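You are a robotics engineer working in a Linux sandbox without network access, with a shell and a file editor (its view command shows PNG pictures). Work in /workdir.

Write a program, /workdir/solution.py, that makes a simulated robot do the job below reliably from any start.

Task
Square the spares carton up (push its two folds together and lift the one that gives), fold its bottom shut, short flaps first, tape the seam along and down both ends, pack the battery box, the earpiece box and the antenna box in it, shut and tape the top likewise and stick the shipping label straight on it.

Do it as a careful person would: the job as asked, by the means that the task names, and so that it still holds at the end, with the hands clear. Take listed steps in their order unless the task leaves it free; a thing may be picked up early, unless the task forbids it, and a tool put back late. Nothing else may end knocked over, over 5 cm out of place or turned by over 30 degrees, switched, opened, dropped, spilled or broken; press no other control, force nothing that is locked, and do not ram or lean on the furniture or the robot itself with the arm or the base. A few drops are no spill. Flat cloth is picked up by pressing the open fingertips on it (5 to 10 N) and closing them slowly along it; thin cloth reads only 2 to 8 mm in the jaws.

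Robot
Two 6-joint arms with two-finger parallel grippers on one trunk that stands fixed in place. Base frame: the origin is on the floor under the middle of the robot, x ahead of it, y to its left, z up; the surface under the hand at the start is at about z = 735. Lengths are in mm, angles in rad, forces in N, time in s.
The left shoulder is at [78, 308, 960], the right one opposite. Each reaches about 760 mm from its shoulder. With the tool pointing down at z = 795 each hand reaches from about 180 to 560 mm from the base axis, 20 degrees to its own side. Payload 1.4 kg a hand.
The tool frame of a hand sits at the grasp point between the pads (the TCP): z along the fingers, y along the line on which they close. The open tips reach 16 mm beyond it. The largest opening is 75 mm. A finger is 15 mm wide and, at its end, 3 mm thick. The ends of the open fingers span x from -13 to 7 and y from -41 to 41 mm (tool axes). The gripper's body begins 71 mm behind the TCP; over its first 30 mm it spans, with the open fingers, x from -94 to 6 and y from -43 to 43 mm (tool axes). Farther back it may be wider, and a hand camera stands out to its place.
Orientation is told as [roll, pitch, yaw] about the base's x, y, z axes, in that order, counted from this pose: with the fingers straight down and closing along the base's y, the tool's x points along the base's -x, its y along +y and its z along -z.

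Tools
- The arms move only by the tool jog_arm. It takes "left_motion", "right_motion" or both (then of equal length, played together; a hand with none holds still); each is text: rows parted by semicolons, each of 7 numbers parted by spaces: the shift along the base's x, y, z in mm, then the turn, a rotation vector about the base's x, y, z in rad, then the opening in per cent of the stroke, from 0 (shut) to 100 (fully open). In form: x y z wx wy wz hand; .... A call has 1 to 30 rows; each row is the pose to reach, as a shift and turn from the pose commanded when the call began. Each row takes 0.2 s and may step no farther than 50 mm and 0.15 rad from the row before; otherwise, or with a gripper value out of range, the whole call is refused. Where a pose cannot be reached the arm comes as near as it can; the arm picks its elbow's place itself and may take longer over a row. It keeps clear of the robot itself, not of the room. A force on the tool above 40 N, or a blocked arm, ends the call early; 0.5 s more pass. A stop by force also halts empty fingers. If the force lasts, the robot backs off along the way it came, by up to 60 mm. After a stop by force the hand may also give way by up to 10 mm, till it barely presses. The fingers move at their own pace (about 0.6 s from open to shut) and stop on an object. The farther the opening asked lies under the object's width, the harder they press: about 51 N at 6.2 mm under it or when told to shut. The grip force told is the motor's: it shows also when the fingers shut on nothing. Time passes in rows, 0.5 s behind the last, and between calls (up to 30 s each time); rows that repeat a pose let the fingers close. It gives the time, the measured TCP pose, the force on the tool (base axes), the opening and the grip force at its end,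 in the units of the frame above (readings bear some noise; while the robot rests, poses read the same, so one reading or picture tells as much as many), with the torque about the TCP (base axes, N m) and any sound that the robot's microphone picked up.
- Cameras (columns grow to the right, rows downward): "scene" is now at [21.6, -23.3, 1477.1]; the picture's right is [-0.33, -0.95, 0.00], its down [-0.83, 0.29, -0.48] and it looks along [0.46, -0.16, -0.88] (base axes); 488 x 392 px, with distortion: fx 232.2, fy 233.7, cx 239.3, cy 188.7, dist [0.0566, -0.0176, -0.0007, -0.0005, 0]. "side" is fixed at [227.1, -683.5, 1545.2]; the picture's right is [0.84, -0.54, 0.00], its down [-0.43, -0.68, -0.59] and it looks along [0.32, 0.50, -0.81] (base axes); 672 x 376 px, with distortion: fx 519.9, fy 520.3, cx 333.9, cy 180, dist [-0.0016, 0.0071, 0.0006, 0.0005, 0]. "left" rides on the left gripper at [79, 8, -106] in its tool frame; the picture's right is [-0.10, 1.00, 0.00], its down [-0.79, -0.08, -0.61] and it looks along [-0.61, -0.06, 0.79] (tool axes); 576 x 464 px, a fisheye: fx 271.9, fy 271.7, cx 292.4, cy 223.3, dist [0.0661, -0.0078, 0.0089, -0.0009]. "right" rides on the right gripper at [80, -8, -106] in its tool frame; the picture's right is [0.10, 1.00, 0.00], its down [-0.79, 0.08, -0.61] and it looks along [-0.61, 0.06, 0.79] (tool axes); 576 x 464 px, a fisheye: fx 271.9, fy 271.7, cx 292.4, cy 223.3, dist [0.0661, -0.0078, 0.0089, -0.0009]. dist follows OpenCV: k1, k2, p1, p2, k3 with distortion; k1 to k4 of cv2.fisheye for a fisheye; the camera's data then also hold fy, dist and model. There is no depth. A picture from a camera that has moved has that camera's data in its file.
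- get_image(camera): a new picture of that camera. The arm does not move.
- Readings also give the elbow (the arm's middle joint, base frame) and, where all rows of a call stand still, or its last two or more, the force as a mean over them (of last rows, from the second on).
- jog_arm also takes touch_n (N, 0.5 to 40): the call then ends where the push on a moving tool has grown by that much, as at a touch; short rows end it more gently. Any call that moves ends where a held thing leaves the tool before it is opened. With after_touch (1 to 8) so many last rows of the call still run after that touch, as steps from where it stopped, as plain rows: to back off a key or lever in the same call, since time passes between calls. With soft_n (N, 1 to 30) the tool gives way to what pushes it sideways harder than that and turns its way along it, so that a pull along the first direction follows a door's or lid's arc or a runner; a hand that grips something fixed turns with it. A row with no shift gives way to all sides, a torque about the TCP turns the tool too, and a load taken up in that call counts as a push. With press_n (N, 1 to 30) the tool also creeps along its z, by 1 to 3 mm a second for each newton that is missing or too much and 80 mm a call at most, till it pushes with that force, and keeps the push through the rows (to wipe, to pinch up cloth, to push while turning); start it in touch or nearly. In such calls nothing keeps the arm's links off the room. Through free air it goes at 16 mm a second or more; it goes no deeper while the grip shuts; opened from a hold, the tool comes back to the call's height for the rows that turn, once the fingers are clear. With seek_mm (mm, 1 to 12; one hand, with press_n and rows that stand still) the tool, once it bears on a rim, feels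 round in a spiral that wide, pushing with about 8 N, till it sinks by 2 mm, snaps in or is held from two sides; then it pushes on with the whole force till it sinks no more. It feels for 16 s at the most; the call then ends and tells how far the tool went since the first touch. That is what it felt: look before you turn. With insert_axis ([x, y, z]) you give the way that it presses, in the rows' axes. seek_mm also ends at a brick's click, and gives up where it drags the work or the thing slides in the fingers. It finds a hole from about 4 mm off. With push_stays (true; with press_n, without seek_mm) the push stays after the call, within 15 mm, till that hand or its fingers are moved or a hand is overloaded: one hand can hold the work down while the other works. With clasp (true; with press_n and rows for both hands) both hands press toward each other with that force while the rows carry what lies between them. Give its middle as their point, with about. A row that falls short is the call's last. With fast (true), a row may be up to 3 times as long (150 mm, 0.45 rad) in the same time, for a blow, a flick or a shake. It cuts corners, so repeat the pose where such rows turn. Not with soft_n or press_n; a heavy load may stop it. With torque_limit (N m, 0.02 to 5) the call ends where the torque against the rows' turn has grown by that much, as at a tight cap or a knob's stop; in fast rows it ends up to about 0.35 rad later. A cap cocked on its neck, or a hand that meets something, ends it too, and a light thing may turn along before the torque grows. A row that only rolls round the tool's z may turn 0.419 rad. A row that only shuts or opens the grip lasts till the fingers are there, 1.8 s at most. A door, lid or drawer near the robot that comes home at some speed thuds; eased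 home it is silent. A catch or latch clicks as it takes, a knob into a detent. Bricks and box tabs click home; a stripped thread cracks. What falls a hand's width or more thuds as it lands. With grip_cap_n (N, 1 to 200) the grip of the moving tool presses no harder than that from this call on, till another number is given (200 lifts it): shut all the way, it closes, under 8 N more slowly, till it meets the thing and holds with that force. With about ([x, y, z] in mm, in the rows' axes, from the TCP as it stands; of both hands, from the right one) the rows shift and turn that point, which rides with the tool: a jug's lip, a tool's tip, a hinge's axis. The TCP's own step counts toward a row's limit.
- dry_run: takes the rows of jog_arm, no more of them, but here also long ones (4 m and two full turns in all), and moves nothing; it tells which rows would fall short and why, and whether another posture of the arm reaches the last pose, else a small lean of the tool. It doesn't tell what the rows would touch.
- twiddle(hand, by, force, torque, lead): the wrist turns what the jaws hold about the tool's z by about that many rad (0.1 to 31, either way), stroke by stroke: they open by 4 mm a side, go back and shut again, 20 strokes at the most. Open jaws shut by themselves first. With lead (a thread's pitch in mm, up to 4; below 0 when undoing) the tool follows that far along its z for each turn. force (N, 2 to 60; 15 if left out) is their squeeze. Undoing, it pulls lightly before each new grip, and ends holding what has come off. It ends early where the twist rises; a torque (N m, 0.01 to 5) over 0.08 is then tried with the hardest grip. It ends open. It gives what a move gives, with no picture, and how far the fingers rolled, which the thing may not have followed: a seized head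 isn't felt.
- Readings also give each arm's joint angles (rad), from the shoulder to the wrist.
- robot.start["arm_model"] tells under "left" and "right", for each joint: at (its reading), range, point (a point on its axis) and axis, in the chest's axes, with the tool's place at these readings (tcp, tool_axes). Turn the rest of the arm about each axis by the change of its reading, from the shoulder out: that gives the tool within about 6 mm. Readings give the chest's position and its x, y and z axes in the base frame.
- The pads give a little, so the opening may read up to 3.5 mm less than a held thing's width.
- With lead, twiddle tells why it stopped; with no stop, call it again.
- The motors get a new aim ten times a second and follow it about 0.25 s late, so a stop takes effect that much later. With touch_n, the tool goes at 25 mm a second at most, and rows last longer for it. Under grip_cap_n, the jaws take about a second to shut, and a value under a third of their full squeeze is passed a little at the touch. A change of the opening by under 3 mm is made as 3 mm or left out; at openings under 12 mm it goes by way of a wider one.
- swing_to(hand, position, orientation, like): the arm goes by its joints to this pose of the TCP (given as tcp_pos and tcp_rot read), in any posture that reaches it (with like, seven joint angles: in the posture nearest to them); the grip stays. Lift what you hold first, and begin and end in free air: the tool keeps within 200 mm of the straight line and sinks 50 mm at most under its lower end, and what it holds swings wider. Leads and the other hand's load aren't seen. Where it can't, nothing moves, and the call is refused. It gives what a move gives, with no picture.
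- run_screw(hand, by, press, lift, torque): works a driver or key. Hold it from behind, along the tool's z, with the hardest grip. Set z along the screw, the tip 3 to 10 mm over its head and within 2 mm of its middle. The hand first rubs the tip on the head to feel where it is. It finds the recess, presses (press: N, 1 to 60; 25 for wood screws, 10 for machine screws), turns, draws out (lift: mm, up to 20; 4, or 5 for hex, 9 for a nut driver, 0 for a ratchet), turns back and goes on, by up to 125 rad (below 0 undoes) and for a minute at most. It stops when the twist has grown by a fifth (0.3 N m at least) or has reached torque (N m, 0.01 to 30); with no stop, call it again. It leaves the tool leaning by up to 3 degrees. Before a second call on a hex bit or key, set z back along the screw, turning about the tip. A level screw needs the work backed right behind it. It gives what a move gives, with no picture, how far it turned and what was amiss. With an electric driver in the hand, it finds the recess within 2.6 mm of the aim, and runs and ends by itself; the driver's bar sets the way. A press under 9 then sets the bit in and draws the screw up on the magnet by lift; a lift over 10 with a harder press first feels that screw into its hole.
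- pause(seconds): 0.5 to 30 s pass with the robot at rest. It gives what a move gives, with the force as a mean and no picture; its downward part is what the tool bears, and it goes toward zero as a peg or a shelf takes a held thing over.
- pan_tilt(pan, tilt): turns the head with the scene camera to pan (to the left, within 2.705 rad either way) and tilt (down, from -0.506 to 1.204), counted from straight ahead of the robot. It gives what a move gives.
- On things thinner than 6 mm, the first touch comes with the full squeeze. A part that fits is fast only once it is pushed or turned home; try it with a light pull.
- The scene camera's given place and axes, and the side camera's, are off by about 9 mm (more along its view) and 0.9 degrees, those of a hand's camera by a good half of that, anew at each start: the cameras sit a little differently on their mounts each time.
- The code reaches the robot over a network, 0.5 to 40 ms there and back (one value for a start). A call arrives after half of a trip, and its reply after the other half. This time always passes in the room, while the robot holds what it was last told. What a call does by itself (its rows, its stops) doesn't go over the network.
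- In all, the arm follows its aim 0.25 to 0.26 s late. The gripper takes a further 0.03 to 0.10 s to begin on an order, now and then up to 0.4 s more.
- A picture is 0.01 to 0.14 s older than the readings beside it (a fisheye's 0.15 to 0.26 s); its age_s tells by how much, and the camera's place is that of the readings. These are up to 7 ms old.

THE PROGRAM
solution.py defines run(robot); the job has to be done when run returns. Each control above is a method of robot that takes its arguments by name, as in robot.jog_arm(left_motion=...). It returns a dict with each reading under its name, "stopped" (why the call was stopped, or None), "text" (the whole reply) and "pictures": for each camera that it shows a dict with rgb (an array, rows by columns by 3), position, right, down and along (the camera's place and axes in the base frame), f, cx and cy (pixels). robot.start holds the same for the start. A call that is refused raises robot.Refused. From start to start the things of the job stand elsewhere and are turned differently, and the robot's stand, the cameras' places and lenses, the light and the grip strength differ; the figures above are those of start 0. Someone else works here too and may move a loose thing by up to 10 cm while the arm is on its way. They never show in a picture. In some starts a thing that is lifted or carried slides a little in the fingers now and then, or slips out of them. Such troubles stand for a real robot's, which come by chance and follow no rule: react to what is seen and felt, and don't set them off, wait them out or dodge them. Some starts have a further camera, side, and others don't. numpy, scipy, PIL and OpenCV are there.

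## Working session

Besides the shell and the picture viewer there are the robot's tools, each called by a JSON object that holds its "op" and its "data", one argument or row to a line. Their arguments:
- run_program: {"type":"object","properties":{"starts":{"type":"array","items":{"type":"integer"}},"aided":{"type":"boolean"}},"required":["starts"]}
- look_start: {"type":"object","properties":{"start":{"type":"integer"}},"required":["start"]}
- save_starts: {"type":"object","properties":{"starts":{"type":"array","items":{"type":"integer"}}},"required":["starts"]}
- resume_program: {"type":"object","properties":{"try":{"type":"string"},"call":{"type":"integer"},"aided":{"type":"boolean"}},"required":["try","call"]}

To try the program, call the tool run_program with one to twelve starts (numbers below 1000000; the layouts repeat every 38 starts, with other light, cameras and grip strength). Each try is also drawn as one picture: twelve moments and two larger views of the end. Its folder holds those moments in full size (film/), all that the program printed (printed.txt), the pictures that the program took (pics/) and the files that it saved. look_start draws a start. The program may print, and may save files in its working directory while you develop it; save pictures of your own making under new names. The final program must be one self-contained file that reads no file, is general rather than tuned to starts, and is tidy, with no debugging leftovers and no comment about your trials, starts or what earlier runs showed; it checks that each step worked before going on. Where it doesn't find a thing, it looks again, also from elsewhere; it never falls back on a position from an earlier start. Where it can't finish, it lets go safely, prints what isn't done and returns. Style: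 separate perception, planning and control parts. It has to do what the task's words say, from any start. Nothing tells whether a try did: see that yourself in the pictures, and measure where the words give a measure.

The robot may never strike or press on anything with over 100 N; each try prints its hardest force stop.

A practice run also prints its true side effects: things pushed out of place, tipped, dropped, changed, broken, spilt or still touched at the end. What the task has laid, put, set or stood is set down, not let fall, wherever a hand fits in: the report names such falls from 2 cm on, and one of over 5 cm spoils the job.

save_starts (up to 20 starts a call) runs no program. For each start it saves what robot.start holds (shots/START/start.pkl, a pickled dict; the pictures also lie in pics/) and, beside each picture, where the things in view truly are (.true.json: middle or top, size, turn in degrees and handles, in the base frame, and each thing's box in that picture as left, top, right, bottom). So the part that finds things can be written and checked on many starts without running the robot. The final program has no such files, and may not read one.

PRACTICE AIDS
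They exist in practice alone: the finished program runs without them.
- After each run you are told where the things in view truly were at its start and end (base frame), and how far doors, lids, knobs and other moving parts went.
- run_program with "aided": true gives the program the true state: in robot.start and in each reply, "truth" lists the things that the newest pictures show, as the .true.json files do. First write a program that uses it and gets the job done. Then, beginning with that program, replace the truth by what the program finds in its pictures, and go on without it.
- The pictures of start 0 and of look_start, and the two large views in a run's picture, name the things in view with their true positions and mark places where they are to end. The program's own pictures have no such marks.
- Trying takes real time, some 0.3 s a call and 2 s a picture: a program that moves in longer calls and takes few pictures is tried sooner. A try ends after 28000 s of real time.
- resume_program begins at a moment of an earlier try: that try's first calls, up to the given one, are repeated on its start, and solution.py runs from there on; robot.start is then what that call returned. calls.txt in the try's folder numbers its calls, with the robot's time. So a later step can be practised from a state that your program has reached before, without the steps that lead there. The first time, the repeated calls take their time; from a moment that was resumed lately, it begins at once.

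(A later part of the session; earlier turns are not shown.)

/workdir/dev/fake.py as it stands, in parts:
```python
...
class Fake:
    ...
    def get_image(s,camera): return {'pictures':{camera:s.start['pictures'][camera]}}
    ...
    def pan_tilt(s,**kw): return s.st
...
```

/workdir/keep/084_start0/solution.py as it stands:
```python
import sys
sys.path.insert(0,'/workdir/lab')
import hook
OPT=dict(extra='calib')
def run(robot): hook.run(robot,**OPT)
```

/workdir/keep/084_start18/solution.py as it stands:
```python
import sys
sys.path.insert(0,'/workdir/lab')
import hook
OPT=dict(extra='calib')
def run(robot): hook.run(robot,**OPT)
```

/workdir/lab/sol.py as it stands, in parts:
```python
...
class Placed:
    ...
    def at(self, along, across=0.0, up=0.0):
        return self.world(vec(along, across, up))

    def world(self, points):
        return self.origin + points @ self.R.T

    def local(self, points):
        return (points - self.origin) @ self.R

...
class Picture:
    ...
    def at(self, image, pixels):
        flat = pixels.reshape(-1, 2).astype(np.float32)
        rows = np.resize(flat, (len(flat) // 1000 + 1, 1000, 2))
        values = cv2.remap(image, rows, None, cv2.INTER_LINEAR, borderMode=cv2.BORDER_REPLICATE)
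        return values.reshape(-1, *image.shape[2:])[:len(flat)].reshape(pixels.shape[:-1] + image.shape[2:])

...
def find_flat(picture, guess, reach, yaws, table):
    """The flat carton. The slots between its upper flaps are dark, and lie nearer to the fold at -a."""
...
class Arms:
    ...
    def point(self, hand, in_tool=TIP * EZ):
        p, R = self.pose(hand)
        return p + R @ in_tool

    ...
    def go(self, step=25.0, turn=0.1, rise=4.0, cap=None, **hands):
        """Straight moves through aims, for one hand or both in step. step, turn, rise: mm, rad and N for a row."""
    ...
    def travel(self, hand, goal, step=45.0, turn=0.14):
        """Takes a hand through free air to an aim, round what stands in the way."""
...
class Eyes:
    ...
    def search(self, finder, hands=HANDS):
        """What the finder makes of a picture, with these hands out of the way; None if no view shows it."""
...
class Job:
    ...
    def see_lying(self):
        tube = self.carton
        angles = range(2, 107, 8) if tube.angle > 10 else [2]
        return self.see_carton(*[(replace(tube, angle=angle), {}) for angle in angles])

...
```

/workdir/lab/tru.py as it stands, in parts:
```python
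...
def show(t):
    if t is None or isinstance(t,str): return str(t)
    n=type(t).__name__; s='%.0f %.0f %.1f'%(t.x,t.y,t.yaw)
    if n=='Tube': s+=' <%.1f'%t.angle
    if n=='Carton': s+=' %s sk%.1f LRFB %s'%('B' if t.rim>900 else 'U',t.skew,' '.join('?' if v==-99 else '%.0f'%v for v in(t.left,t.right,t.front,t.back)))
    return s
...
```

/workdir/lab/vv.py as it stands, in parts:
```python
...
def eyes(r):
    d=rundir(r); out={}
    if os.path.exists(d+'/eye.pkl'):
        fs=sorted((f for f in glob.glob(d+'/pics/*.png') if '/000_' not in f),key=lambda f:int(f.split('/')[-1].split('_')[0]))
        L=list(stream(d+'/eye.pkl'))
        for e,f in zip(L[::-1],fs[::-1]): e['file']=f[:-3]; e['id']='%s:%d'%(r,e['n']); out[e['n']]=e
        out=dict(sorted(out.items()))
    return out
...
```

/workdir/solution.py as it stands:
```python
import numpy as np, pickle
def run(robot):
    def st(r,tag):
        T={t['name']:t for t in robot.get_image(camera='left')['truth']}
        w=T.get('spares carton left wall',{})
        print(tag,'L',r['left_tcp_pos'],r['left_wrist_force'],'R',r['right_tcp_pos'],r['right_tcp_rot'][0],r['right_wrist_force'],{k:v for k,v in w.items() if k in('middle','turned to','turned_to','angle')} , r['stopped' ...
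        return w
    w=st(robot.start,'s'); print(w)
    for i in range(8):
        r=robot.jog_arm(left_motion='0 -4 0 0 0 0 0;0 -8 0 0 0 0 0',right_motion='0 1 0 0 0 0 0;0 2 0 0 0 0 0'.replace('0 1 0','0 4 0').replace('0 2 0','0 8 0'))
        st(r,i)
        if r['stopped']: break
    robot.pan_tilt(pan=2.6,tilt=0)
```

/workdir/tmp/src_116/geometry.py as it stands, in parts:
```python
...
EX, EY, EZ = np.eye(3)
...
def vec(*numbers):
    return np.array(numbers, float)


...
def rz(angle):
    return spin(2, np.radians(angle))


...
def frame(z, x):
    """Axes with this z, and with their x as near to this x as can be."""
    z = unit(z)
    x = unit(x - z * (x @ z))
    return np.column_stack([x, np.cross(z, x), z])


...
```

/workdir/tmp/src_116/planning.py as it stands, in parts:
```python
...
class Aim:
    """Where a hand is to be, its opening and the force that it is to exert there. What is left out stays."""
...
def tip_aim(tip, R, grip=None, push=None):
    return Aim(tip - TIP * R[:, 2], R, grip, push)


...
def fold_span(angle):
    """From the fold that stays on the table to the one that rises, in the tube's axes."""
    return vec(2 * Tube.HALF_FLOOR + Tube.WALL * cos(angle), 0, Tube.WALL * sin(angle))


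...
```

{"op": "resume_program", "data": {
  "try": "117_start2006",
  "call": 130,
  "aided": true
}}

```text
start 2006: the program ran to its end; ended at 186 s after 6 calls; force stops 1, the hardest at 40 N; side effects: ship carton left is still touched; picture: runs/121_start2006/film.png
truly, at the start (base frame, mm): spares carton middle [378.0, -159.0, 737.0], turned -68.0 degrees; battery box middle [296.0, 177.0, 749.0], turned -69.0 degrees; spares carton inside top [336.0, -175.0, 823.0], turned -68.0 degrees; earpiece box middle [503.0, 55.0, 751.0], turned -156.0 degrees; antenna box middle [541.0, 181.0, 748.0], turned -9.0 degrees; shipping label middle [608.0, 64.0, 810.0], turned -104.0 degrees; spares carton left bottom flap middle [281.0, -159.0, 744.0], turned to 0.0 degrees (shut 90.0, open 0.0); spares carton front bottom flap middle [290.0, -193.0, 737.0], turned to 0.0 degrees (shut 90.0, open 0.0); spares carton left wall middle [365.0, -126.0, 744.0], turned to 2.0 degrees (shut 90.0, open 0.0); spares carton left top flap middle [448.0, -93.0, 744.0], turned to 0.0 degrees (shut 90.0, open 0.0); spares carton back bottom flap middle [353.0, -351.0, 747.0], turned to 0.0 degrees (shut 90.0, open 0.0); spares carton back wall middle [440.0, -317.0, 747.0], turned to 178.0 degrees (shut 90.0, open 0.0); spares carton front top flap middle [465.0, -124.0, 737.0], turned to 0.0 degrees (shut 90.0, open 0.0); spares carton right bottom flap middle [370.0, -383.0, 740.0], turned to -0.0 degrees (shut 90.0, open 0.0); spares carton right wall middle [453.0, -350.0, 740.0], turned to 2.0 degrees (shut 90.0, open 0.0); spares carton back top flap middle [527.0, -282.0, 747.0], turned to 0.0 degrees (shut 90.0, open 0.0)
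truly, at the end (base frame, mm): spares carton middle [417.0, -188.0, 737.0], turned -96.0 degrees; battery box middle [296.0, 177.0, 749.0], turned -69.0 degrees; spares carton inside top [372.0, -184.0, 823.0], turned -96.0 degrees; earpiece box middle [522.0, 108.0, 751.0], turned 173.0 degrees; antenna box middle [541.0, 181.0, 748.0], turned -9.0 degrees; shipping label middle [608.0, 64.0, 810.0], turned -104.0 degrees; spares carton right wall middle [397.0, -392.0, 740.0], turned to 2.0 degrees (shut 90.0, open 0.0); spares carton left wall middle [420.0, -153.0, 744.0], turned to 2.0 degrees (shut 90.0, open 0.0); spares carton back wall middle [400.0, -357.0, 747.0], turned to 178.0 degrees (shut 90.0, open 0.0); spares carton right bottom flap middle [307.0, -383.0, 740.0], turned to 0.1 degrees (shut 90.0, open 0.0); spares carton left bottom flap middle [330.0, -144.0, 744.0], turned to -0.2 degrees (shut 90.0, open 0.0); spares carton left top flap middle [510.0, -162.0, 744.0], turned to -0.0 degrees (shut 90.0, open 0.0); red tape gun middle [400.0, -627.0, 764.0], turned 42.0 degrees; spares carton back top flap middle [494.0, -366.0, 747.0], turned to 0.1 degrees (shut 90.0, open 0.0); spares carton back bottom flap middle [307.0, -348.0, 747.0], turned to 0.1 degrees (shut 90.0, open 0.0); spares carton front bottom flap middle [323.0, -179.0, 737.0], turned to 0.4 degrees (shut 90.0, open 0.0)
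truly, parts that move: spares carton left bottom flap turns from 90 (shut) to 0 (open) degrees: 0 at the start, -0.2 to 0 on the way, -0.2 at the end; spares carton front bottom flap turns from 90 (shut) to 0 (open) degrees: 0 at the start, 0 to 0.4 on the way, 0.4 at the end; spares carton left wall turns from 90 (shut) to 0 (open) degrees: 2 at the start, 2 to 2 on the way, 2 at the end; spares carton left top flap turns from 90 (shut) to 0 (open) degrees: 0 at the start, 0 to 0 on the way, -0 at the end; spares carton back bottom flap turns from 90 (shut) to 0 (open) degrees: 0 at the start, 0 to 0.1 on the way, 0.1 at the end; spares carton back wall turns from 90 (shut) to 0 (open) degrees: 178 at the start, 178 to 178 on the way, 178 at the end; spares carton front top flap turns from 90 (shut) to 0 (open) degrees: 0 at the start, 0 to 0 on the way, 0 at the end; spares carton right bottom flap turns from 90 (shut) to 0 (open) degrees: -0 at the start, -0 to 0.1 on the way, 0.1 at the end
s L [418.6, -61.5, 750.2] [1.1, 27.5, 8.7] R [384.4, -465.0, 773.2] -0.147 [0.3, -22.5, -0.9] {} 
{'name': 'spares carton left wall', 'centre': [418.0, -148.0, 751.0], 'moves': 'turns', 'axis': [-0.99, 0.12, 0.0], 'pivot': [408.0, -232.0, 755.0], 'now': 2.0, 'shut_open': [90.0, 0.0]}
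0 L [418.6, -62.3, 750.4] [-1.0, 29.0, 10.7] R [386.8, -464.2, 775.8] -0.162 [1.0, -26.3, -1.1] {} 
1 L [421.1, -57.6, 753.9] [-4.4, 5.0, 5.2] R [394.6, -476.8, 778.9] -0.239 [-1.6, 0.9, 0.8] {} stopped in row 2 (left hand): the force on the tool passed its limit at 40 N (the readings are from after the stop); the commanded pose is now the measured one
```

```bash
cd /workdir && export OMP_NUM_THREADS=1 PYTHONPATH=$PYTHONPATH:lab:tmp && grep -n "def tip_aim" -A8 src/planning.py; grep -n "def frame" -A8 src/geometry.py; grep -n "^TIP\|^TABLE" src/*.py; cat >> lab/extras.py <<'E'
CONF=[]
def sq(S,spy,job,log):
    arms=job.arms; EZ=S.EZ; Aim=S.Aim
    def truth():
        spy.get_image(camera='right'); T=spy.T
        w=[t for n,t in T.items() if n.endswith('right wall') or n.endswith('left wall')]
        return w[0]['now'] if w else None
    tube=job.see_lying(); first=True
    for ll,lt,rl,rt,lag in S.CONF:
        def L(out,up,push=None): return S.tip_aim(tube.at(-120-out,0,up),S.rz(10)@S.frame(ll*tube.a-EZ,-tube.b)@S.rz(lt),0,push)
        def R(angle,out,lag,push=None):
            tip=tube.world(S.fold_span(angle)+S.vec(out-120,0,2-lag))
            return S.tip_aim(tip,S.frame(rl*tube.a+0.05*tube.b-EZ,-tube.b)@S.rz(rt),0,push)
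        if first: arms.travel('left',L(25,60)); arms.travel('right',R(2,25,-57)); first=False
        res=[]
        try:
            arms.go(left=L(25,20),right=R(2,25,-15))
            for out,push,down in((18,0,3),(2,3,3),(2,8,5)):
                arms.go(step=8,rise=2,left=L(out,0,push*tube.a-down*EZ),right=R(2,out,lag+3*(rl>0),-push*tube.a-2*EZ*(rl>0)))
            res.append('L%s R%s'%(tube.local(arms.point('left')),tube.local(arms.point('right'))))
            for F in (12,15,18,21,24,27,30):
                arms.go(step=4,rise=2.5,left=[Aim(push=F*tube.a-(3+F/6)*EZ)]*2,right=[R(5,2+0.4*3,lag,-F*tube.a)]*2)
                a=truth(); res.append('%d:%s'%(F,a))
                if a and a>3 or (arms.point('right')-arms.point('left'))@tube.a<390: break
            res.append('span%.0f'%((arms.point('right')-arms.point('left'))@tube.a))
            arms.go(step=4,left=Aim(push=4*tube.a-3*EZ),right=R(2,2,lag+3,-4*tube.a-2*EZ))
        except S.Failed as e:
            res.append(str(e)[:60])
        arms.go(left=L(25,20,S.ZERO),right=R(2,25,-15,S.ZERO))
        arms.go(right=[R(2,25,-30,S.ZERO),R(2,-120,-30),R(2,-120,0,-6*EZ),Aim(),Aim(),R(2,-120,-30,S.ZERO),R(2,25,-30)])
        res.append('after %s'%truth())
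        t=job.eyes.search(lambda p:S.find_flat(p,tube,30,range(int(tube.yaw)-8,int(tube.yaw)+9,2),job.table)); tube=t or tube
        log('SQ',(ll,lt,rl,rt,lag),*res,show(tube))
E
python3 lab/build.py dev "resume=('118_start2006',102)" "extra='sq'" "sets=dict(CONF=[(0.7,0,0.16,0,3),(0.45,0,0.16,0,3),(0.2,0,0.16,0,3),(1.0,0,0.16,0,3),(1.4,0,0.16,0,3),(0.7,0,0.16,0,3),(0.7,0,0.3,0,3),(0.7,0,0.05,0,3),(0.7,0,-0.1,0,0),(0.7,0,-0.3,0,0),(0.7,0,-0.3,0,-3),(0.7,0,0.16,0,0),(0.7,0,0.16,0,3)])"
```

```text
24:def tip_aim(tip, R, grip=None, push=None):
25-    return Aim(tip - TIP * R[:, 2], R, grip, push)
26-
27-
28-@dataclass(frozen=True)
29-class Way:
30-    """Poses for a hand, one after another, and how well they suit its arm: 1 is roomy, below 0 impossible."""
31-    hand: str
32-    score: float
115:def frame(z, x):
116-    """Axes with this z, and with their x as near to this x as can be."""
117-    z = unit(z)
118-    x = unit(x - z * (x @ z))
119-    return np.column_stack([x, np.cross(z, x), z])
120-
121-
122-def attitude(tilt, toward, roll=0.0):
123-    """Tool axes: the fingers tilted from straight down toward a heading, then rolled about themselves."""
src/geometry.py:31:TIP = 16.0                                              # from the TCP to the fingertips
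src/planning.py:263:TIPPING = (  # the tilt of the carton, that of the pinched flap, the share of the way, the height, the lifting force
src/things.py:7:TABLE = 735.0
3050 lines; 0 long
unused globals: []
```

{"op": "resume_program", "data": {
  "try": "118_start2006",
  "call": 102,
  "aided": true
}}

```text
start 2006: the program crashed; ended at 210 s after 64 calls; force stops 1, the hardest at 40 N; side effects: ship carton back is still touched; picture: runs/122_start2006/film.png
truly, at the start (base frame, mm): spares carton middle [378.0, -159.0, 737.0], turned -68.0 degrees; battery box middle [296.0, 177.0, 749.0], turned -69.0 degrees; spares carton inside top [336.0, -175.0, 823.0], turned -68.0 degrees; earpiece box middle [503.0, 55.0, 751.0], turned -156.0 degrees; antenna box middle [541.0, 181.0, 748.0], turned -9.0 degrees; shipping label middle [608.0, 64.0, 810.0], turned -104.0 degrees; spares carton left bottom flap middle [281.0, -159.0, 744.0], turned to 0.0 degrees (shut 90.0, open 0.0); spares carton front bottom flap middle [290.0, -193.0, 737.0], turned to 0.0 degrees (shut 90.0, open 0.0); spares carton left wall middle [365.0, -126.0, 744.0], turned to 2.0 degrees (shut 90.0, open 0.0); spares carton left top flap middle [448.0, -93.0, 744.0], turned to 0.0 degrees (shut 90.0, open 0.0); spares carton back bottom flap middle [353.0, -351.0, 747.0], turned to 0.0 degrees (shut 90.0, open 0.0); spares carton back wall middle [440.0, -317.0, 747.0], turned to 178.0 degrees (shut 90.0, open 0.0); spares carton front top flap middle [465.0, -124.0, 737.0], turned to 0.0 degrees (shut 90.0, open 0.0); spares carton right bottom flap middle [370.0, -383.0, 740.0], turned to -0.0 degrees (shut 90.0, open 0.0); spares carton right wall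 middle [453.0, -350.0, 740.0], turned to 2.0 degrees (shut 90.0, open 0.0); spares carton back top flap middle [527.0, -282.0, 747.0], turned to 0.0 degrees (shut 90.0, open 0.0)
truly, at the end (base frame, mm): spares carton middle [422.0, -166.0, 739.0], turned -99.0 degrees; battery box middle [296.0, 177.0, 749.0], turned -69.0 degrees; spares carton inside top [378.0, -161.0, 826.0], turned -99.0 degrees; earpiece box middle [417.0, 141.0, 751.0], turned -157.0 degrees; antenna box middle [541.0, 181.0, 748.0], turned -9.0 degrees; shipping label middle [608.0, 64.0, 810.0], turned -104.0 degrees; spares carton back wall middle [396.0, -334.0, 745.0], turned to 178.0 degrees (shut 90.0, open 0.0); spares carton right wall middle [390.0, -369.0, 738.0], turned to 2.0 degrees (shut 90.0, open 0.0); spares carton back top flap middle [489.0, -348.0, 745.0], turned to 0.0 degrees (shut 90.0, open 0.0); spares carton right top flap middle [479.0, -382.0, 738.0], turned to 0.0 degrees (shut 90.0, open 0.0); spares carton back bottom flap middle [303.0, -319.0, 745.0], turned to 0.0 degrees (shut 90.0, open 0.0); spares carton right bottom flap middle [302.0, -354.0, 738.0], turned to 0.0 degrees (shut 90.0, open 0.0); spares carton left wall middle [428.0, -131.0, 747.0], turned to 2.0 degrees (shut 90.0, open 0.0); spares carton left bottom flap middle [339.0, -117.0, 747.0], turned to -0.1 degrees (shut 90.0, open 0.0); spares carton left top flap middle [516.0, -145.0, 747.0], turned to -0.1 degrees (shut 90.0, open 0.0); spares carton front bottom flap middle [329.0, -151.0, 739.0], turned to 0.1 degrees (shut 90.0, open 0.0)
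truly, parts that move: spares carton left bottom flap turns from 90 (shut) to 0 (open) degrees: 0 at the start, -0.1 to 0 on the way, -0.1 at the end; spares carton front bottom flap turns from 90 (shut) to 0 (open) degrees: 0 at the start, 0 to 0.1 on the way, 0.1 at the end; spares carton left wall turns from 90 (shut) to 0 (open) degrees: 2 at the start, 2 to 8 on the way, 2 at the end; spares carton left top flap turns from 90 (shut) to 0 (open) degrees: 0 at the start, -0.1 to 0 on the way, -0.1 at the end; spares carton back bottom flap turns from 90 (shut) to 0 (open) degrees: 0 at the start, 0 to 0 on the way, 0 at the end; spares carton back wall turns from 90 (shut) to 0 (open) degrees: 178 at the start, 172 to 178 on the way, 178 at the end; spares carton front top flap turns from 90 (shut) to 0 (open) degrees: 0 at the start, 0 to 0.1 on the way, 0.1 at the end; spares carton right bottom flap turns from 90 (shut) to 0 (open) degrees: -0 at the start, -0 to -0 on the way, 0 at the end
Traceback (most recent call last):
  File "solution.py", line 5, in run
    def run(robot): hook.run(robot,**OPT)
                    ~~~~~~~~^^^^^^^^^^^^^
  File "/workdir/lab/hook.py", line 88, in run
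    if extra: return getattr(extras,extra)(S,spy,job,log)
                     ~~~~~~~~~~~~~~~~~~~~~^^^^^^^^^^^^^^^
  File "/workdir/lab/extras.py", line 116, in sq
    arms.go(right=[R(2,25,-30,S.ZERO),R(2,-120,-30),R(2,-120,0,-6*EZ),Aim(),Aim(),R(2,-120,-30,S.ZERO),R(2,25,-30)])
    ~~~~~~~^^^^^^^^^^^^^^^^^^^^^^^^^^^^^^^^^^^^^^^^^^^^^^^^^^^^^^^^^^^^^^^^^^^^^^^^^^^^^^^^^^^^^^^^^^^^^^^^^^^^^^^^^
  File "/workdir/lab/sol.py", line 2053, in go
    self.play({hand: aims[1:] for hand, aims in rows.items()}, **({'grip_cap_n': cap} if cap else {}))
    ~~~~~~~~~^^^^^^^^^^^^^^^^^^^^^^^^^^^^^^^^^^^^^^^^^^^^^^^^^^^^^^^^^^^^^^^^^^^^^^^^^^^^^^^^^^^^^^^^^
  File "/workdir/lab/sol.py", line 1999, in play
    rows = rows[self.send(rows[:30], options):]
                ~~~~~~~~~^^^^^^^^^^^^^^^^^^^^
  File "/workdir/lab/sol.py", line 2040, in send
    raise Stopped(f'a move ended early: {trouble}')
sol.Stopped: a move ended early: stopped in row 11 (right hand): the force on the tool passed its limit at 40 N (the readings are from after the stop); the commanded pose is now the measured one
```

```bash
cd /workdir && grep -E "^SQ|Trace|Error" runs/122_start2006/log.txt
```

```text
SQ (0.7, 0, 0.16, 0, 3) L[-128.7    0.5   -0.2] R[282.2  -3.3  -2.9] 12:2.0 15:2.0 18:2.0 21:2.0 24:2.0 27:7.6 span399 after 2.0 418 -180 -97.4 <1.6
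SQ (0.45, 0, 0.16, 0, 3) L[-125.9   -3.    -1.4] R[285.1  -4.2  -3. ] 12:2.0 15:2.0 18:2.0 21:8.0 span402 after 2.0 420 -172 -97.6 <1.6
```

```bash
cd /workdir && export OMP_NUM_THREADS=1 PYTHONPATH=$PYTHONPATH:lab:tmp && tail -22 runs/122_start2006/log.txt | grep -v pic | cut -c1-170; python3 - <<'E'
s=open('lab/extras.py').read()
a=s.index("        arms.go(right=[R(2,25,-30,S.ZERO),R(2,-120")
b=s.index("        res.append('after")
s=s[:a]+s[b:]
open('lab/extras.py','w').write(s)
E
python3 lab/build.py dev "resume=('118_start2006',102)" "extra='sq'" "sets=dict(CONF=[(0.45,0,0.16,0,3),(0.33,0,0.16,0,3),(0.57,0,0.16,0,3),(1.0,0,0.16,0,3),(1.4,0,0.16,0,3),(0.7,0,0.16,0,3),(0.45,0,0.3,0,3),(0.45,0,0.05,0,3),(0.45,0,-0.1,0,0),(0.45,0,-0.3,0,0),(0.45,0,-0.3,0,-3),(0.45,0,0.16,0,0),(0.2,0,0.16,0,3)])"
```

```text
#147 t188   R[ 298 -546 1002] F[ 0  1 -2] w0.0   
#148 t191   L[ 333  374 1001] F[5 0 2] w0.0   
SQ (0.45, 0, 0.16, 0, 3) L[-125.9   -3.    -1.4] R[285.1  -4.2  -3. ] 12:2.0 15:2.0 18:2.0 21:8.0 span402 after 2.0 420 -172 -97.6 <1.6
#150 t196   L[439 -27 777] F[-9  7  1] w0.0 R[ 382 -485  780] F[0 0 3] w0.0   
#151 t197   L[437 -29 752] F[0 3 6] w0.0 R[ 383 -477  756] F[ 3 -1  2] w0.0   
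#152 t198   L[436 -46 753] F[ 6 -1  2] w0.0 R[ 382 -458  753] F[ 2 -4 -1] w0.0   | 421 -169 -99.0 <2.0
#153 t199   L[435 -47 752] F[-6 14  5] w0.0 R[ 381 -456  752] F[-1 -7  0] w0.0   
#154 t201   L[435 -48 753] F[ 3 11  5] w0.0 R[ 382 -454  766] F[ -1 -10  -1] w0.0   
#156 t202   L[435 -50 753] F[ 1 14  6] w0.0 R[ 382 -454  767] F[ -2 -12   0] w0.0   
#158 t203   L[434 -50 753] F[ 1 20  6] w0.0 R[ 382 -453  767] F[ -4 -16   1] w0.0   
#160 t204   L[434 -51 754] F[ 5 19  6] w0.0 R[ 383 -452  767] F[ -1 -18   0] w0.0   | 421 -168 -99.0 <2.0
#162 t205   L[434 -52 754] F[ 3 23  7] w0.0 R[ 383 -450  767] F[ -2 -21   1] w0.0   | 421 -169 -99.0 <7.4
#164 t207   L[436 -46 753] F[ 7 -1  2] w0.0 R[ 382 -457  755] F[-2 -2  0] w0.0   | 421 -169 -99.0 <2.8
#165 t208   L[439 -27 772] F[ 9 -6 -2] w0.0 R[ 380 -486  778] F[-1  1 -1] w0.0   | 421 -169 -98.0 <2.0
#166 t210   R[ 398 -342  764] F[2 0 0] w0.0 STOP stopped in row 11 (right hand): the force on the tool passed its limit at 40 N (the readings are from after the stop); th
3050 lines; 0 long
unused globals: []
```

{"op": "resume_program", "data": {
  "try": "118_start2006",
  "call": 102,
  "aided": true
}}

```text
start 2006: the program ran to its end; ended at 399 s after 245 calls; force stops 1, the hardest at 40 N; side effects: none; picture: runs/123_start2006/film.png
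truly, at the start (base frame, mm): spares carton middle [378.0, -159.0, 737.0], turned -68.0 degrees; battery box middle [296.0, 177.0, 749.0], turned -69.0 degrees; spares carton inside top [336.0, -175.0, 823.0], turned -68.0 degrees; earpiece box middle [503.0, 55.0, 751.0], turned -156.0 degrees; antenna box middle [541.0, 181.0, 748.0], turned -9.0 degrees; shipping label middle [608.0, 64.0, 810.0], turned -104.0 degrees; spares carton left bottom flap middle [281.0, -159.0, 744.0], turned to 0.0 degrees (shut 90.0, open 0.0); spares carton front bottom flap middle [290.0, -193.0, 737.0], turned to 0.0 degrees (shut 90.0, open 0.0); spares carton left wall middle [365.0, -126.0, 744.0], turned to 2.0 degrees (shut 90.0, open 0.0); spares carton left top flap middle [448.0, -93.0, 744.0], turned to 0.0 degrees (shut 90.0, open 0.0); spares carton back bottom flap middle [353.0, -351.0, 747.0], turned to 0.0 degrees (shut 90.0, open 0.0); spares carton back wall middle [440.0, -317.0, 747.0], turned to 178.0 degrees (shut 90.0, open 0.0); spares carton front top flap middle [465.0, -124.0, 737.0], turned to 0.0 degrees (shut 90.0, open 0.0); spares carton right bottom flap middle [370.0, -383.0, 740.0], turned to -0.0 degrees (shut 90.0, open 0.0); spares carton right wall middle [453.0, -350.0, 740.0], turned to 2.0 degrees (shut 90.0, open 0.0); spares carton back top flap middle [527.0, -282.0, 747.0], turned to 0.0 degrees (shut 90.0, open 0.0)
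truly, at the end (base frame, mm): battery box middle [296.0, 177.0, 749.0], turned -69.0 degrees; spares carton inside top [373.0, -137.0, 823.0], turned -97.0 degrees; earpiece box middle [417.0, 141.0, 751.0], turned -157.0 degrees; antenna box middle [541.0, 181.0, 748.0], turned -9.0 degrees; shipping label middle [608.0, 64.0, 810.0], turned -104.0 degrees; red tape gun middle [400.0, -629.0, 764.0], turned 41.0 degrees; spares carton right bottom flap middle [304.0, -335.0, 740.0], turned to 0.1 degrees (shut 90.0, open 0.0); spares carton right wall middle [393.0, -346.0, 740.0], turned to 2.0 degrees (shut 90.0, open 0.0); spares carton back bottom flap middle [304.0, -300.0, 747.0], turned to 0.0 degrees (shut 90.0, open 0.0); spares carton back wall middle [397.0, -311.0, 747.0], turned to 178.0 degrees (shut 90.0, open 0.0); spares carton right top flap middle [482.0, -357.0, 740.0], turned to -0.1 degrees (shut 90.0, open 0.0); spares carton back top flap middle [490.0, -322.0, 747.0], turned to 0.0 degrees (shut 90.0, open 0.0)
truly, parts that move: spares carton left bottom flap turns from 90 (shut) to 0 (open) degrees: 0 at the start, 0 to 0 on the way, 0 at the end; spares carton front bottom flap turns from 90 (shut) to 0 (open) degrees: 0 at the start, 0 to 0.1 on the way, 0.1 at the end; spares carton left wall turns from 90 (shut) to 0 (open) degrees: 2 at the start, 2 to 8 on the way, 2 at the end; spares carton left top flap turns from 90 (shut) to 0 (open) degrees: 0 at the start, 0 to 0 on the way, 0 at the end; spares carton back bottom flap turns from 90 (shut) to 0 (open) degrees: 0 at the start, 0 to 0 on the way, 0 at the end; spares carton back wall turns from 90 (shut) to 0 (open) degrees: 178 at the start, 172 to 178 on the way, 178 at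 the end; spares carton front top flap turns from 90 (shut) to 0 (open) degrees: 0 at the start, 0 to 0.1 on the way, 0 at the end; spares carton right bottom flap turns from 90 (shut) to 0 (open) degrees: -0 at the start, -0 to 0.2 on the way, 0.1 at the end
```

```bash
cd /workdir && grep -E "^SQ|Trace|Error" runs/123_start2006/log.txt
```

```text
SQ (0.45, 0, 0.16, 0, 3) L[-126.8   -0.3   -1.2] R[284.2  -4.6  -2.4] 12:2.0 15:2.0 18:2.0 21:7.4 span402 after 2.0 417 -181 -96.4 <1.4
SQ (0.33, 0, 0.16, 0, 3) L[-126.2   -2.4   -1.6] R[284.7  -2.6  -2.8] 12:2.0 15:2.0 18:2.0 21:2.0 24:7.9 span399 after 2.0 418 -172 -97.3 <1.4
SQ (0.57, 0, 0.16, 0, 3) L[-128.6   -0.4   -1.4] R[282.4  -2.6  -2.5] 12:2.0 15:2.0 18:2.0 21:2.0 24:2.0 27:2.0 30:2.0 span399 after 2.0 420 -162 -97.6 <1.4
SQ (1.0, 0, 0.16, 0, 3) L[-131.1   -0.    -0.7] R[280.5  -4.5  -3.2] 12:2.0 15:2.0 18:2.0 21:2.0 24:2.0 27:8.0 span401 after 2.0 421 -157 -97.6 <1.4
SQ (1.4, 0, 0.16, 0, 3) a move ended early: stopped in row 2 (left hand): the force  after 2.0 423 -146 -97.8 <1.4
SQ (0.7, 0, 0.16, 0, 3) L[-129.9   -1.2   -1.4] R[282.3  -2.8  -2.8] 12:2.0 15:2.0 18:2.0 21:2.0 24:7.6 span402 after 2.0 425 -137 -98.5 <1.4
SQ (0.45, 0, 0.3, 0, 3) L[-128.4   -0.2   -1.9] R[284.7  -1.5  -1.7] 12:2.0 15:2.0 18:2.0 21:2.0 24:6.4 span403 after 2.0 427 -126 -98.8 <1.4
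SQ (0.45, 0, 0.05, 0, 3) L[-125.7   -1.4   -1.4] R[283.7  -3.2  -2.2] 12:2.0 15:2.0 18:2.0 21:2.0 24:2.0 27:2.0 30:2.0 span397 after 2.0 427 -119 -98.6 <1.4
SQ (0.45, 0, -0.1, 0, 0) L[-123.3   -1.7   -2.2] R[283.7  -2.    8.2] 12:2.0 15:2.0 18:2.0 21:5.3 span399 after 2.0 427 -114 -98.6 <1.4
SQ (0.45, 0, -0.3, 0, 0) L[-123.1   -2.    -2.1] R[283.9  -2.8   8.7] 12:2.0 15:5.5 span402 after 2.0 428 -110 -98.5 <1.4
SQ (0.45, 0, -0.3, 0, -3) L[-94.5  -8.2  -0.6] R[254.9 -10.3  17.6] 12:2.0 span312 after 2.0 417 -154 -95.8 <1.4
SQ (0.45, 0, 0.16, 0, 0) L[-127.2   -1.4   -1.6] R[283.5  -4.3  -0.2] 12:2.0 15:2.0 18:2.0 21:7.6 span402 after 2.0 418 -145 -96.0 <1.4
SQ (0.2, 0, 0.16, 0, 3) L[-125.5   -0.6   -1.9] R[285.1  -2.4  -2.1] 12:2.0 15:2.0 18:2.0 21:2.0 24:7.2 span400 after 2.0 418 -138 -96.0 <1.4
```

```bash
cd /workdir && export OMP_NUM_THREADS=1 PYTHONPATH=$PYTHONPATH:lab:tmp && python3 - <<'E'
s=open('lab/extras.py').read()
s=s[:s.index("def sq(")]+'''def sq(S,spy,job,log):
    arms=job.arms; EZ=S.EZ; Aim=S.Aim
    def truth():
        spy.get_image(camera='left'); T=dict(spy.T)
        w=[t for n,t in T.items() if n.endswith('right wall') or n.endswith('left wall')]
        return w[0]['now'] if w else None
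    def foldz():
        spy.get_image(camera='left'); T=dict(spy.T); spy.get_image(camera='right'); T.update(spy.T); spy.get_image(camera='scene'); T.update(spy.T)
        pts=[(a,T[n]['centre'][2]-z) for part,a,z in (('front',0,736.8),('left',-35,743.6),('back',170,746.6),('right',205,739.8)) for n in T if n.startswith('spares carton '+part)]
        return round(float(np.polyval(np.polyfit(*np.transpose(pts),1),-120)),1)
    tube=job.see_lying(); first=True
    for ll,rl,mode in S.CONF:
        def L(out,up,push=None): return S.tip_aim(tube.at(-120-out,0,up),S.rz(10)@S.frame(ll*tube.a-EZ,-tube.b),0,push)
        def R(angle,out,lag,push=None):
            tip=tube.world(S.fold_span(angle)+S.vec(out-120,0,2-lag))
            return S.tip_aim(tip,S.frame(rl*tube.a+0.05*tube.b-EZ,-tube.b),0,push)
        arms.travel('left',L(25,60)); arms.travel('right',R(2,25,-57))
        res=[]
        try:
            rows={0:((18,0,3,6,2),(2,3,3,6,2),(2,8,6,6,2)),1:((18,0,3,6,2),(2,3,3,5,0),(2,8,6,3,0)),2:((18,0,3,6,2),(12,0,3,5,0),(2,3,3,3,0),(2,8,6,1,0))}[mode]
            for out,push,down,lag,rd in rows:
                arms.go(step=8,rise=2,left=L(out,0,push*tube.a-down*EZ),right=R(2,out,lag,-push*tube.a-rd*EZ))
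                res.append('%.1f'%tube.local(arms.point('right'))[2])
            for F in (15,18,21,24,27):
                arms.go(step=4,rise=2.5,left=[Aim(push=F*tube.a-(3+F/6)*EZ)]*2,right=[R(4,2+0.4*3,3,-F*tube.a)]*2)
                if F==15: res.append('fold %s'%foldz())
                a=truth()
                if a and a>3 or (arms.point('right')-arms.point('left'))@tube.a<390: break
            res.append('F%d:%s'%(F,a))
            arms.go(step=4,left=Aim(push=4*tube.a-3*EZ),right=R(2,2,3,-4*tube.a))
        except S.Failed as e:
            res.append(str(e)[:60])
        arms.go(left=L(-5,0,3*tube.a),right=R(2,25,-15,S.ZERO))
        arms.go(left=L(25,20,S.ZERO))
        t=job.eyes.search(lambda p:S.find_flat(p,tube,30,range(int(tube.yaw)-8,int(tube.yaw)+9,2),job.table)); tube=t or tube
        log('SQ',(ll,rl,mode),*res,show(tube))
'''
open('lab/extras.py','w').write(s)
E
python3 lab/build.py dev "resume=('118_start2006',102)" "extra='sq'" "sets=dict(CONF=[(l,r,m) for r in (0.16,0.25) for m in (0,1,2) for l in (0.7,0.57,0.45,0.33)])"
```

```text
3050 lines; 0 long
unused globals: []
```

{"op": "resume_program", "data": {
  "try": "118_start2006",
  "call": 102,
  "aided": true
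}}

```text
start 2006: the program crashed; ended at 415 s after 257 calls; force stops 0; side effects: ship carton back is still touched; picture: runs/124_start2006/film.png
truly, at the start (base frame, mm): spares carton middle [378.0, -159.0, 737.0], turned -68.0 degrees; battery box middle [296.0, 177.0, 749.0], turned -69.0 degrees; spares carton inside top [336.0, -175.0, 823.0], turned -68.0 degrees; earpiece box middle [503.0, 55.0, 751.0], turned -156.0 degrees; antenna box middle [541.0, 181.0, 748.0], turned -9.0 degrees; shipping label middle [608.0, 64.0, 810.0], turned -104.0 degrees; spares carton left bottom flap middle [281.0, -159.0, 744.0], turned to 0.0 degrees (shut 90.0, open 0.0); spares carton front bottom flap middle [290.0, -193.0, 737.0], turned to 0.0 degrees (shut 90.0, open 0.0); spares carton left wall middle [365.0, -126.0, 744.0], turned to 2.0 degrees (shut 90.0, open 0.0); spares carton left top flap middle [448.0, -93.0, 744.0], turned to 0.0 degrees (shut 90.0, open 0.0); spares carton back bottom flap middle [353.0, -351.0, 747.0], turned to 0.0 degrees (shut 90.0, open 0.0); spares carton back wall middle [440.0, -317.0, 747.0], turned to 178.0 degrees (shut 90.0, open 0.0); spares carton front top flap middle [465.0, -124.0, 737.0], turned to 0.0 degrees (shut 90.0, open 0.0); spares carton right bottom flap middle [370.0, -383.0, 740.0], turned to -0.0 degrees (shut 90.0, open 0.0); spares carton right wall middle [453.0, -350.0, 740.0], turned to 2.0 degrees (shut 90.0, open 0.0); spares carton back top flap middle [527.0, -282.0, 747.0], turned to 0.0 degrees (shut 90.0, open 0.0)
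truly, at the end (base frame, mm): spares carton middle [392.0, -390.0, 741.0], turned -90.0 degrees; battery box middle [296.0, 177.0, 749.0], turned -69.0 degrees; spares carton inside top [348.0, -393.0, 828.0], turned -90.0 degrees; antenna box middle [541.0, 181.0, 748.0], turned -9.0 degrees; shipping label middle [608.0, 64.0, 810.0], turned -104.0 degrees; spares carton back wall middle [391.0, -560.0, 745.0], turned to 178.0 degrees (shut 90.0, open 0.0); spares carton right wall middle [391.0, -595.0, 737.0], turned to 2.0 degrees (shut 90.0, open 0.0); spares carton right bottom flap middle [301.0, -594.0, 737.0], turned to 0.0 degrees (shut 90.0, open 0.0); spares carton back bottom flap middle [297.0, -559.0, 745.0], turned to 0.3 degrees (shut 90.0, open 0.0); red tape gun middle [357.0, -676.0, 772.0], turned 0.0 degrees; spares carton right top flap middle [481.0, -595.0, 737.0], turned to 0.0 degrees (shut 90.0, open 0.0); spares carton back top flap middle [485.0, -561.0, 745.0], turned to 0.3 degrees (shut 90.0, open 0.0); spares carton left wall middle [393.0, -355.0, 749.0], turned to 2.0 degrees (shut 90.0, open 0.0); spares carton left bottom flap middle [303.0, -354.0, 749.0], turned to 0.1 degrees (shut 90.0, open 0.0); spares carton front bottom flap middle [298.0, -389.0, 741.0], turned to 0.0 degrees (shut 90.0, open 0.0); spares carton left top flap middle [483.0, -356.0, 749.0], turned to 0.1 degrees (shut 90.0, open 0.0)
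truly, parts that move: spares carton left bottom flap turns from 90 (shut) to 0 (open) degrees: 0 at the start, 0 to 0.1 on the way, 0.1 at the end; spares carton front bottom flap turns from 90 (shut) to 0 (open) degrees: 0 at the start, 0 to 0 on the way, 0 at the end; spares carton left wall turns from 90 (shut) to 0 (open) degrees: 2 at the start, 2 to 6.6 on the way, 2 at the end; spares carton left top flap turns from 90 (shut) to 0 (open) degrees: 0 at the start, 0 to 0.1 on the way, 0.1 at the end; spares carton back bottom flap turns from 90 (shut) to 0 (open) degrees: 0 at the start, 0 to 0.3 on the way, 0.3 at the end; spares carton back wall turns from 90 (shut) to 0 (open) degrees: 178 at the start, 173.4 to 178 on the way, 178 at the end; spares carton front top flap turns from 90 (shut) to 0 (open) degrees: 0 at the start, 0 to 0 on the way, 0 at the end; spares carton right bottom flap turns from 90 (shut) to 0 (open) degrees: -0 at the start, -0 to 0.1 on the way, 0 at the end
Traceback (most recent call last):
  File "solution.py", line 5, in run
    def run(robot): hook.run(robot,**OPT)
                    ~~~~~~~~^^^^^^^^^^^^^
  File "/workdir/lab/hook.py", line 88, in run
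    if extra: return getattr(extras,extra)(S,spy,job,log)
                     ~~~~~~~~~~~~~~~~~~~~~^^^^^^^^^^^^^^^
  File "/workdir/lab/extras.py", line 120, in sq
    arms.go(left=L(-5,0,3*tube.a),right=R(2,25,-15,S.ZERO))
    ~~~~~~~^^^^^^^^^^^^^^^^^^^^^^^^^^^^^^^^^^^^^^^^^^^^^^^^
  File "/workdir/lab/sol.py", line 2053, in go
    self.play({hand: aims[1:] for hand, aims in rows.items()}, **({'grip_cap_n': cap} if cap else {}))
    ~~~~~~~~~^^^^^^^^^^^^^^^^^^^^^^^^^^^^^^^^^^^^^^^^^^^^^^^^^^^^^^^^^^^^^^^^^^^^^^^^^^^^^^^^^^^^^^^^^
  File "/workdir/lab/sol.py", line 1996, in play
    rows = [{hand: (self.command(hand, aim), aim) for hand, aim in zip(aims, now)} for now in zip(*aims.values())]
                    ~~~~~~~~~~~~^^^^^^^^^^^
  File "/workdir/lab/sol.py", line 1977, in command
    raise Failed(f'the {hand} hand cannot reach {aim.p.round()}')
sol.Failed: the left hand cannot reach [ 365. -227.  750.]
```

```bash
cd /workdir && grep -E "^SQ|Trace|Error" runs/124_start2006/log.txt
```

```text
SQ (0.7, 0.16, 0) -1.1 -2.9 -3.2 fold -0.0 F18:6.4 414 -205 -96.1 <1.4
SQ (0.57, 0.16, 0) -1.3 -2.9 -2.9 fold 0.7 F21:6.3 412 -220 -96.0 <1.4
SQ (0.45, 0.16, 0) -0.5 -2.7 -2.9 fold -0.4 F21:6.6 408 -238 -94.7 <1.4
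SQ (0.33, 0.16, 0) 41.0 41.1 39.6 fold 5.1 F15:2.0 408 -238 -94.7 <1.4
SQ (0.7, 0.16, 1) 6.1 6.2 5.4 fold 8.3 F15:2.0 408 -238 -94.7 <1.4
SQ (0.57, 0.16, 1) 5.5 6.4 5.1 fold 8.3 F15:2.0 408 -238 -94.7 <1.4
SQ (0.45, 0.16, 1) 5.7 6.0 5.6 fold 8.3 F15:2.0 408 -238 -94.7 <1.4
SQ (0.33, 0.16, 1) 6.3 6.0 5.4 fold 8.3 F15:2.0 408 -238 -94.7 <1.4
SQ (0.7, 0.16, 2) 6.0 6.6 6.5 5.8 fold 8.3 F15:2.0 371 -304 -87.6 <1.4
SQ (0.57, 0.16, 2) 44.1 44.7 44.5 43.8 fold 8.3 F15:2.0 374 -349 -86.0 <1.4
```

```bash
cd /workdir && export OMP_NUM_THREADS=1 PYTHONPATH=$PYTHONPATH:lab:tmp && sed -i 's/^        arms.go(left=L(-5,0,3\*tube.a),right=R(2,25,-15,S.ZERO))/        arms.go(left=L(0,0,2*tube.a) if tube.y>-165 else L(25,20,S.ZERO),right=R(2,25,-15,S.ZERO))/' lab/extras.py
```

```text
(no output)
```

{"op": "resume_program", "data": {
  "try": "118_start2006",
  "call": 102,
  "aided": true
}}

```text
start 2006: the program ran to its end; ended at 658 s after 503 calls; force stops 0; side effects: none; picture: runs/125_start2006/film.png
truly, at the start (base frame, mm): spares carton middle [378.0, -159.0, 737.0], turned -68.0 degrees; battery box middle [296.0, 177.0, 749.0], turned -69.0 degrees; spares carton inside top [336.0, -175.0, 823.0], turned -68.0 degrees; earpiece box middle [503.0, 55.0, 751.0], turned -156.0 degrees; antenna box middle [541.0, 181.0, 748.0], turned -9.0 degrees; shipping label middle [608.0, 64.0, 810.0], turned -104.0 degrees; spares carton left bottom flap middle [281.0, -159.0, 744.0], turned to 0.0 degrees (shut 90.0, open 0.0); spares carton front bottom flap middle [290.0, -193.0, 737.0], turned to 0.0 degrees (shut 90.0, open 0.0); spares carton left wall middle [365.0, -126.0, 744.0], turned to 2.0 degrees (shut 90.0, open 0.0); spares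 carton left top flap middle [448.0, -93.0, 744.0], turned to 0.0 degrees (shut 90.0, open 0.0); spares carton back bottom flap middle [353.0, -351.0, 747.0], turned to 0.0 degrees (shut 90.0, open 0.0); spares carton back wall middle [440.0, -317.0, 747.0], turned to 178.0 degrees (shut 90.0, open 0.0); spares carton front top flap middle [465.0, -124.0, 737.0], turned to 0.0 degrees (shut 90.0, open 0.0); spares carton right bottom flap middle [370.0, -383.0, 740.0], turned to -0.0 degrees (shut 90.0, open 0.0); spares carton right wall middle [453.0, -350.0, 740.0], turned to 2.0 degrees (shut 90.0, open 0.0); spares carton back top flap middle [527.0, -282.0, 747.0], turned to 0.0 degrees (shut 90.0, open 0.0)
truly, at the end (base frame, mm): spares carton middle [422.0, -172.0, 737.0], turned -99.0 degrees; battery box middle [296.0, 177.0, 749.0], turned -69.0 degrees; spares carton inside top [378.0, -166.0, 823.0], turned -99.0 degrees; earpiece box middle [417.0, 141.0, 751.0], turned -157.0 degrees; antenna box middle [541.0, 181.0, 748.0], turned -9.0 degrees; shipping label middle [608.0, 64.0, 810.0], turned -104.0 degrees; red tape gun middle [400.0, -629.0, 764.0], turned 41.0 degrees; spares carton right bottom flap middle [302.0, -362.0, 740.0], turned to -0.1 degrees (shut 90.0, open 0.0); spares carton right wall middle [391.0, -375.0, 740.0], turned to 2.0 degrees (shut 90.0, open 0.0); spares carton back bottom flap middle [304.0, -326.0, 746.0], turned to 0.4 degrees (shut 90.0, open 0.0); spares carton back wall middle [397.0, -340.0, 747.0], turned to 178.0 degrees (shut 90.0, open 0.0); spares carton right top flap middle [480.0, -389.0, 740.0], turned to -0.1 degrees (shut 90.0, open 0.0); spares carton back top flap middle [489.0, -354.0, 746.0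], turned to 0.4 degrees (shut 90.0, open 0.0)
truly, parts that move: spares carton left bottom flap turns from 90 (shut) to 0 (open) degrees: 0 at the start, 0 to 0.2 on the way, 0.2 at the end; spares carton front bottom flap turns from 90 (shut) to 0 (open) degrees: 0 at the start, 0 to 0.2 on the way, 0.1 at the end; spares carton left wall turns from 90 (shut) to 0 (open) degrees: 2 at the start, 2 to 6.7 on the way, 2 at the end; spares carton left top flap turns from 90 (shut) to 0 (open) degrees: 0 at the start, 0 to 0.1 on the way, 0.1 at the end; spares carton back bottom flap turns from 90 (shut) to 0 (open) degrees: 0 at the start, 0 to 0.4 on the way, 0.4 at the end; spares carton back wall turns from 90 (shut) to 0 (open) degrees: 178 at the start, 173.3 to 178 on the way, 178 at the end; spares carton front top flap turns from 90 (shut) to 0 (open) degrees: 0 at the start, 0 to 0.1 on the way, 0.1 at the end; spares carton right bottom flap turns from 90 (shut) to 0 (open) degrees: -0 at the start, -0.1 to -0 on the way, -0.1 at the end
```

```bash
cd /workdir && grep -E "^SQ|Trace|Error" runs/125_start2006/log.txt
```

```text
SQ (0.7, 0.16, 0) -0.8 -3.0 -3.3 fold 0.3 F18:6.1 418 -181 -97.1 <1.4
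SQ (0.57, 0.16, 0) -0.5 -3.3 -2.9 fold 0.1 F21:6.7 421 -174 -97.1 <1.4
SQ (0.45, 0.16, 0) -0.1 -3.2 -3.3 fold -0.0 F21:6.2 422 -165 -97.3 <1.4
SQ (0.33, 0.16, 0) -1.0 -2.7 -3.3 fold 0.0 F21:6.2 423 -159 -97.5 <1.4
SQ (0.7, 0.16, 1) -0.3 0.4 1.6 fold -0.1 F18:6.2 424 -160 -97.2 <1.4
SQ (0.57, 0.16, 1) -0.2 -0.2 0.5 fold 1.0 F27:5.8 423 -162 -97.2 <1.4
SQ (0.45, 0.16, 1) -0.8 -0.8 2.2 fold 0.3 F21:5.9 424 -164 -98.1 <1.4
SQ (0.33, 0.16, 1) -0.9 -1.2 2.2 fold 0.3 F24:6.6 424 -169 -98.0 <1.4
SQ (0.7, 0.16, 2) 0.1 0.4 2.2 2.9 fold 0.1 F18:4.5 425 -160 -98.3 <1.4
SQ (0.57, 0.16, 2) 0.8 1.5 2.4 3.8 fold 0.2 F21:4.9 425 -160 -98.3 <1.4
SQ (0.45, 0.16, 2) -0.7 -0.0 2.5 4.6 fold 0.2 F24:5.4 425 -162 -98.2 <1.4
SQ (0.33, 0.16, 2) -1.5 -0.1 1.4 3.8 fold -0.0 F24:5.1 424 -168 -98.4 <1.4
SQ (0.7, 0.25, 0) -1.4 -2.9 -2.9 fold 0.3 F18:6.4 425 -160 -98.2 <1.4
SQ (0.57, 0.25, 0) -1.2 -2.8 -3.2 fold 0.4 F21:5.8 424 -160 -98.3 <1.4
SQ (0.45, 0.25, 0) -0.8 -2.5 -2.3 fold 0.5 F27:5.9 424 -163 -98.5 <1.4
SQ (0.33, 0.25, 0) -1.5 -3.0 -2.9 fold 0.3 F24:6.2 421 -167 -97.6 <1.4
SQ (0.7, 0.25, 1) -0.7 -1.8 0.1 fold 0.3 F18:5.9 423 -159 -97.7 <1.4
SQ (0.57, 0.25, 1) -1.5 -1.6 0.1 fold -0.7 F21:5.8 422 -161 -97.6 <1.4
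SQ (0.45, 0.25, 1) -1.1 -1.3 0.9 fold 0.6 F27:2.0 422 -161 -97.2 <1.4
SQ (0.33, 0.25, 1) -0.6 0.2 0.6 fold -0.2 F24:5.8 423 -165 -97.5 <1.4
SQ (0.7, 0.25, 2) -1.2 -0.0 0.5 1.5 fold 0.2 F18:4.7 425 -156 -98.0 <1.4
SQ (0.57, 0.25, 2) 0.8 1.5 1.5 2.0 fold 0.3 F18:4.6 425 -158 -98.2 <1.4
SQ (0.45, 0.25, 2) -0.9 -0.2 2.1 4.2 fold 0.2 F24:4.6 425 -162 -98.1 <1.4
SQ (0.33, 0.25, 2) 0.2 0.7 1.4 3.7 fold 0.0 F24:4.8 424 -168 -98.1 <1.4
```

```bash
cd /workdir && cat > tmp/probe.py <<'E'
import numpy as np, pickle
def run(robot):
    s=robot.start
    print(*[s[h+k] for h in('left','right') for k in('_tcp_pos','_tcp_rot','_wrist_force')])
    T={}
    for c in ('left','right','scene','side'):
        try: T.update({t['name']:t for t in robot.get_image(camera=c)['truth']})
        except Exception as e: pass
    pts=[(a,T[n]['centre'][2]-z) for part,a,z in (('front',0,736.8),('left',-35,743.6),('back',170,746.6),('right',205,739.8)) for n in T if n.startswith('spares carton '+part)]
    print('folds',np.polyval(np.polyfit(*np.transpose(pts),1),[-120,290]).round(1),T['spares carton']['centre'],T['spares carton']['yaw'])
    robot.pan_tilt(pan=2.6,tilt=0)
E
cp tmp/probe.py solution.py
```

```text
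(no output)
```

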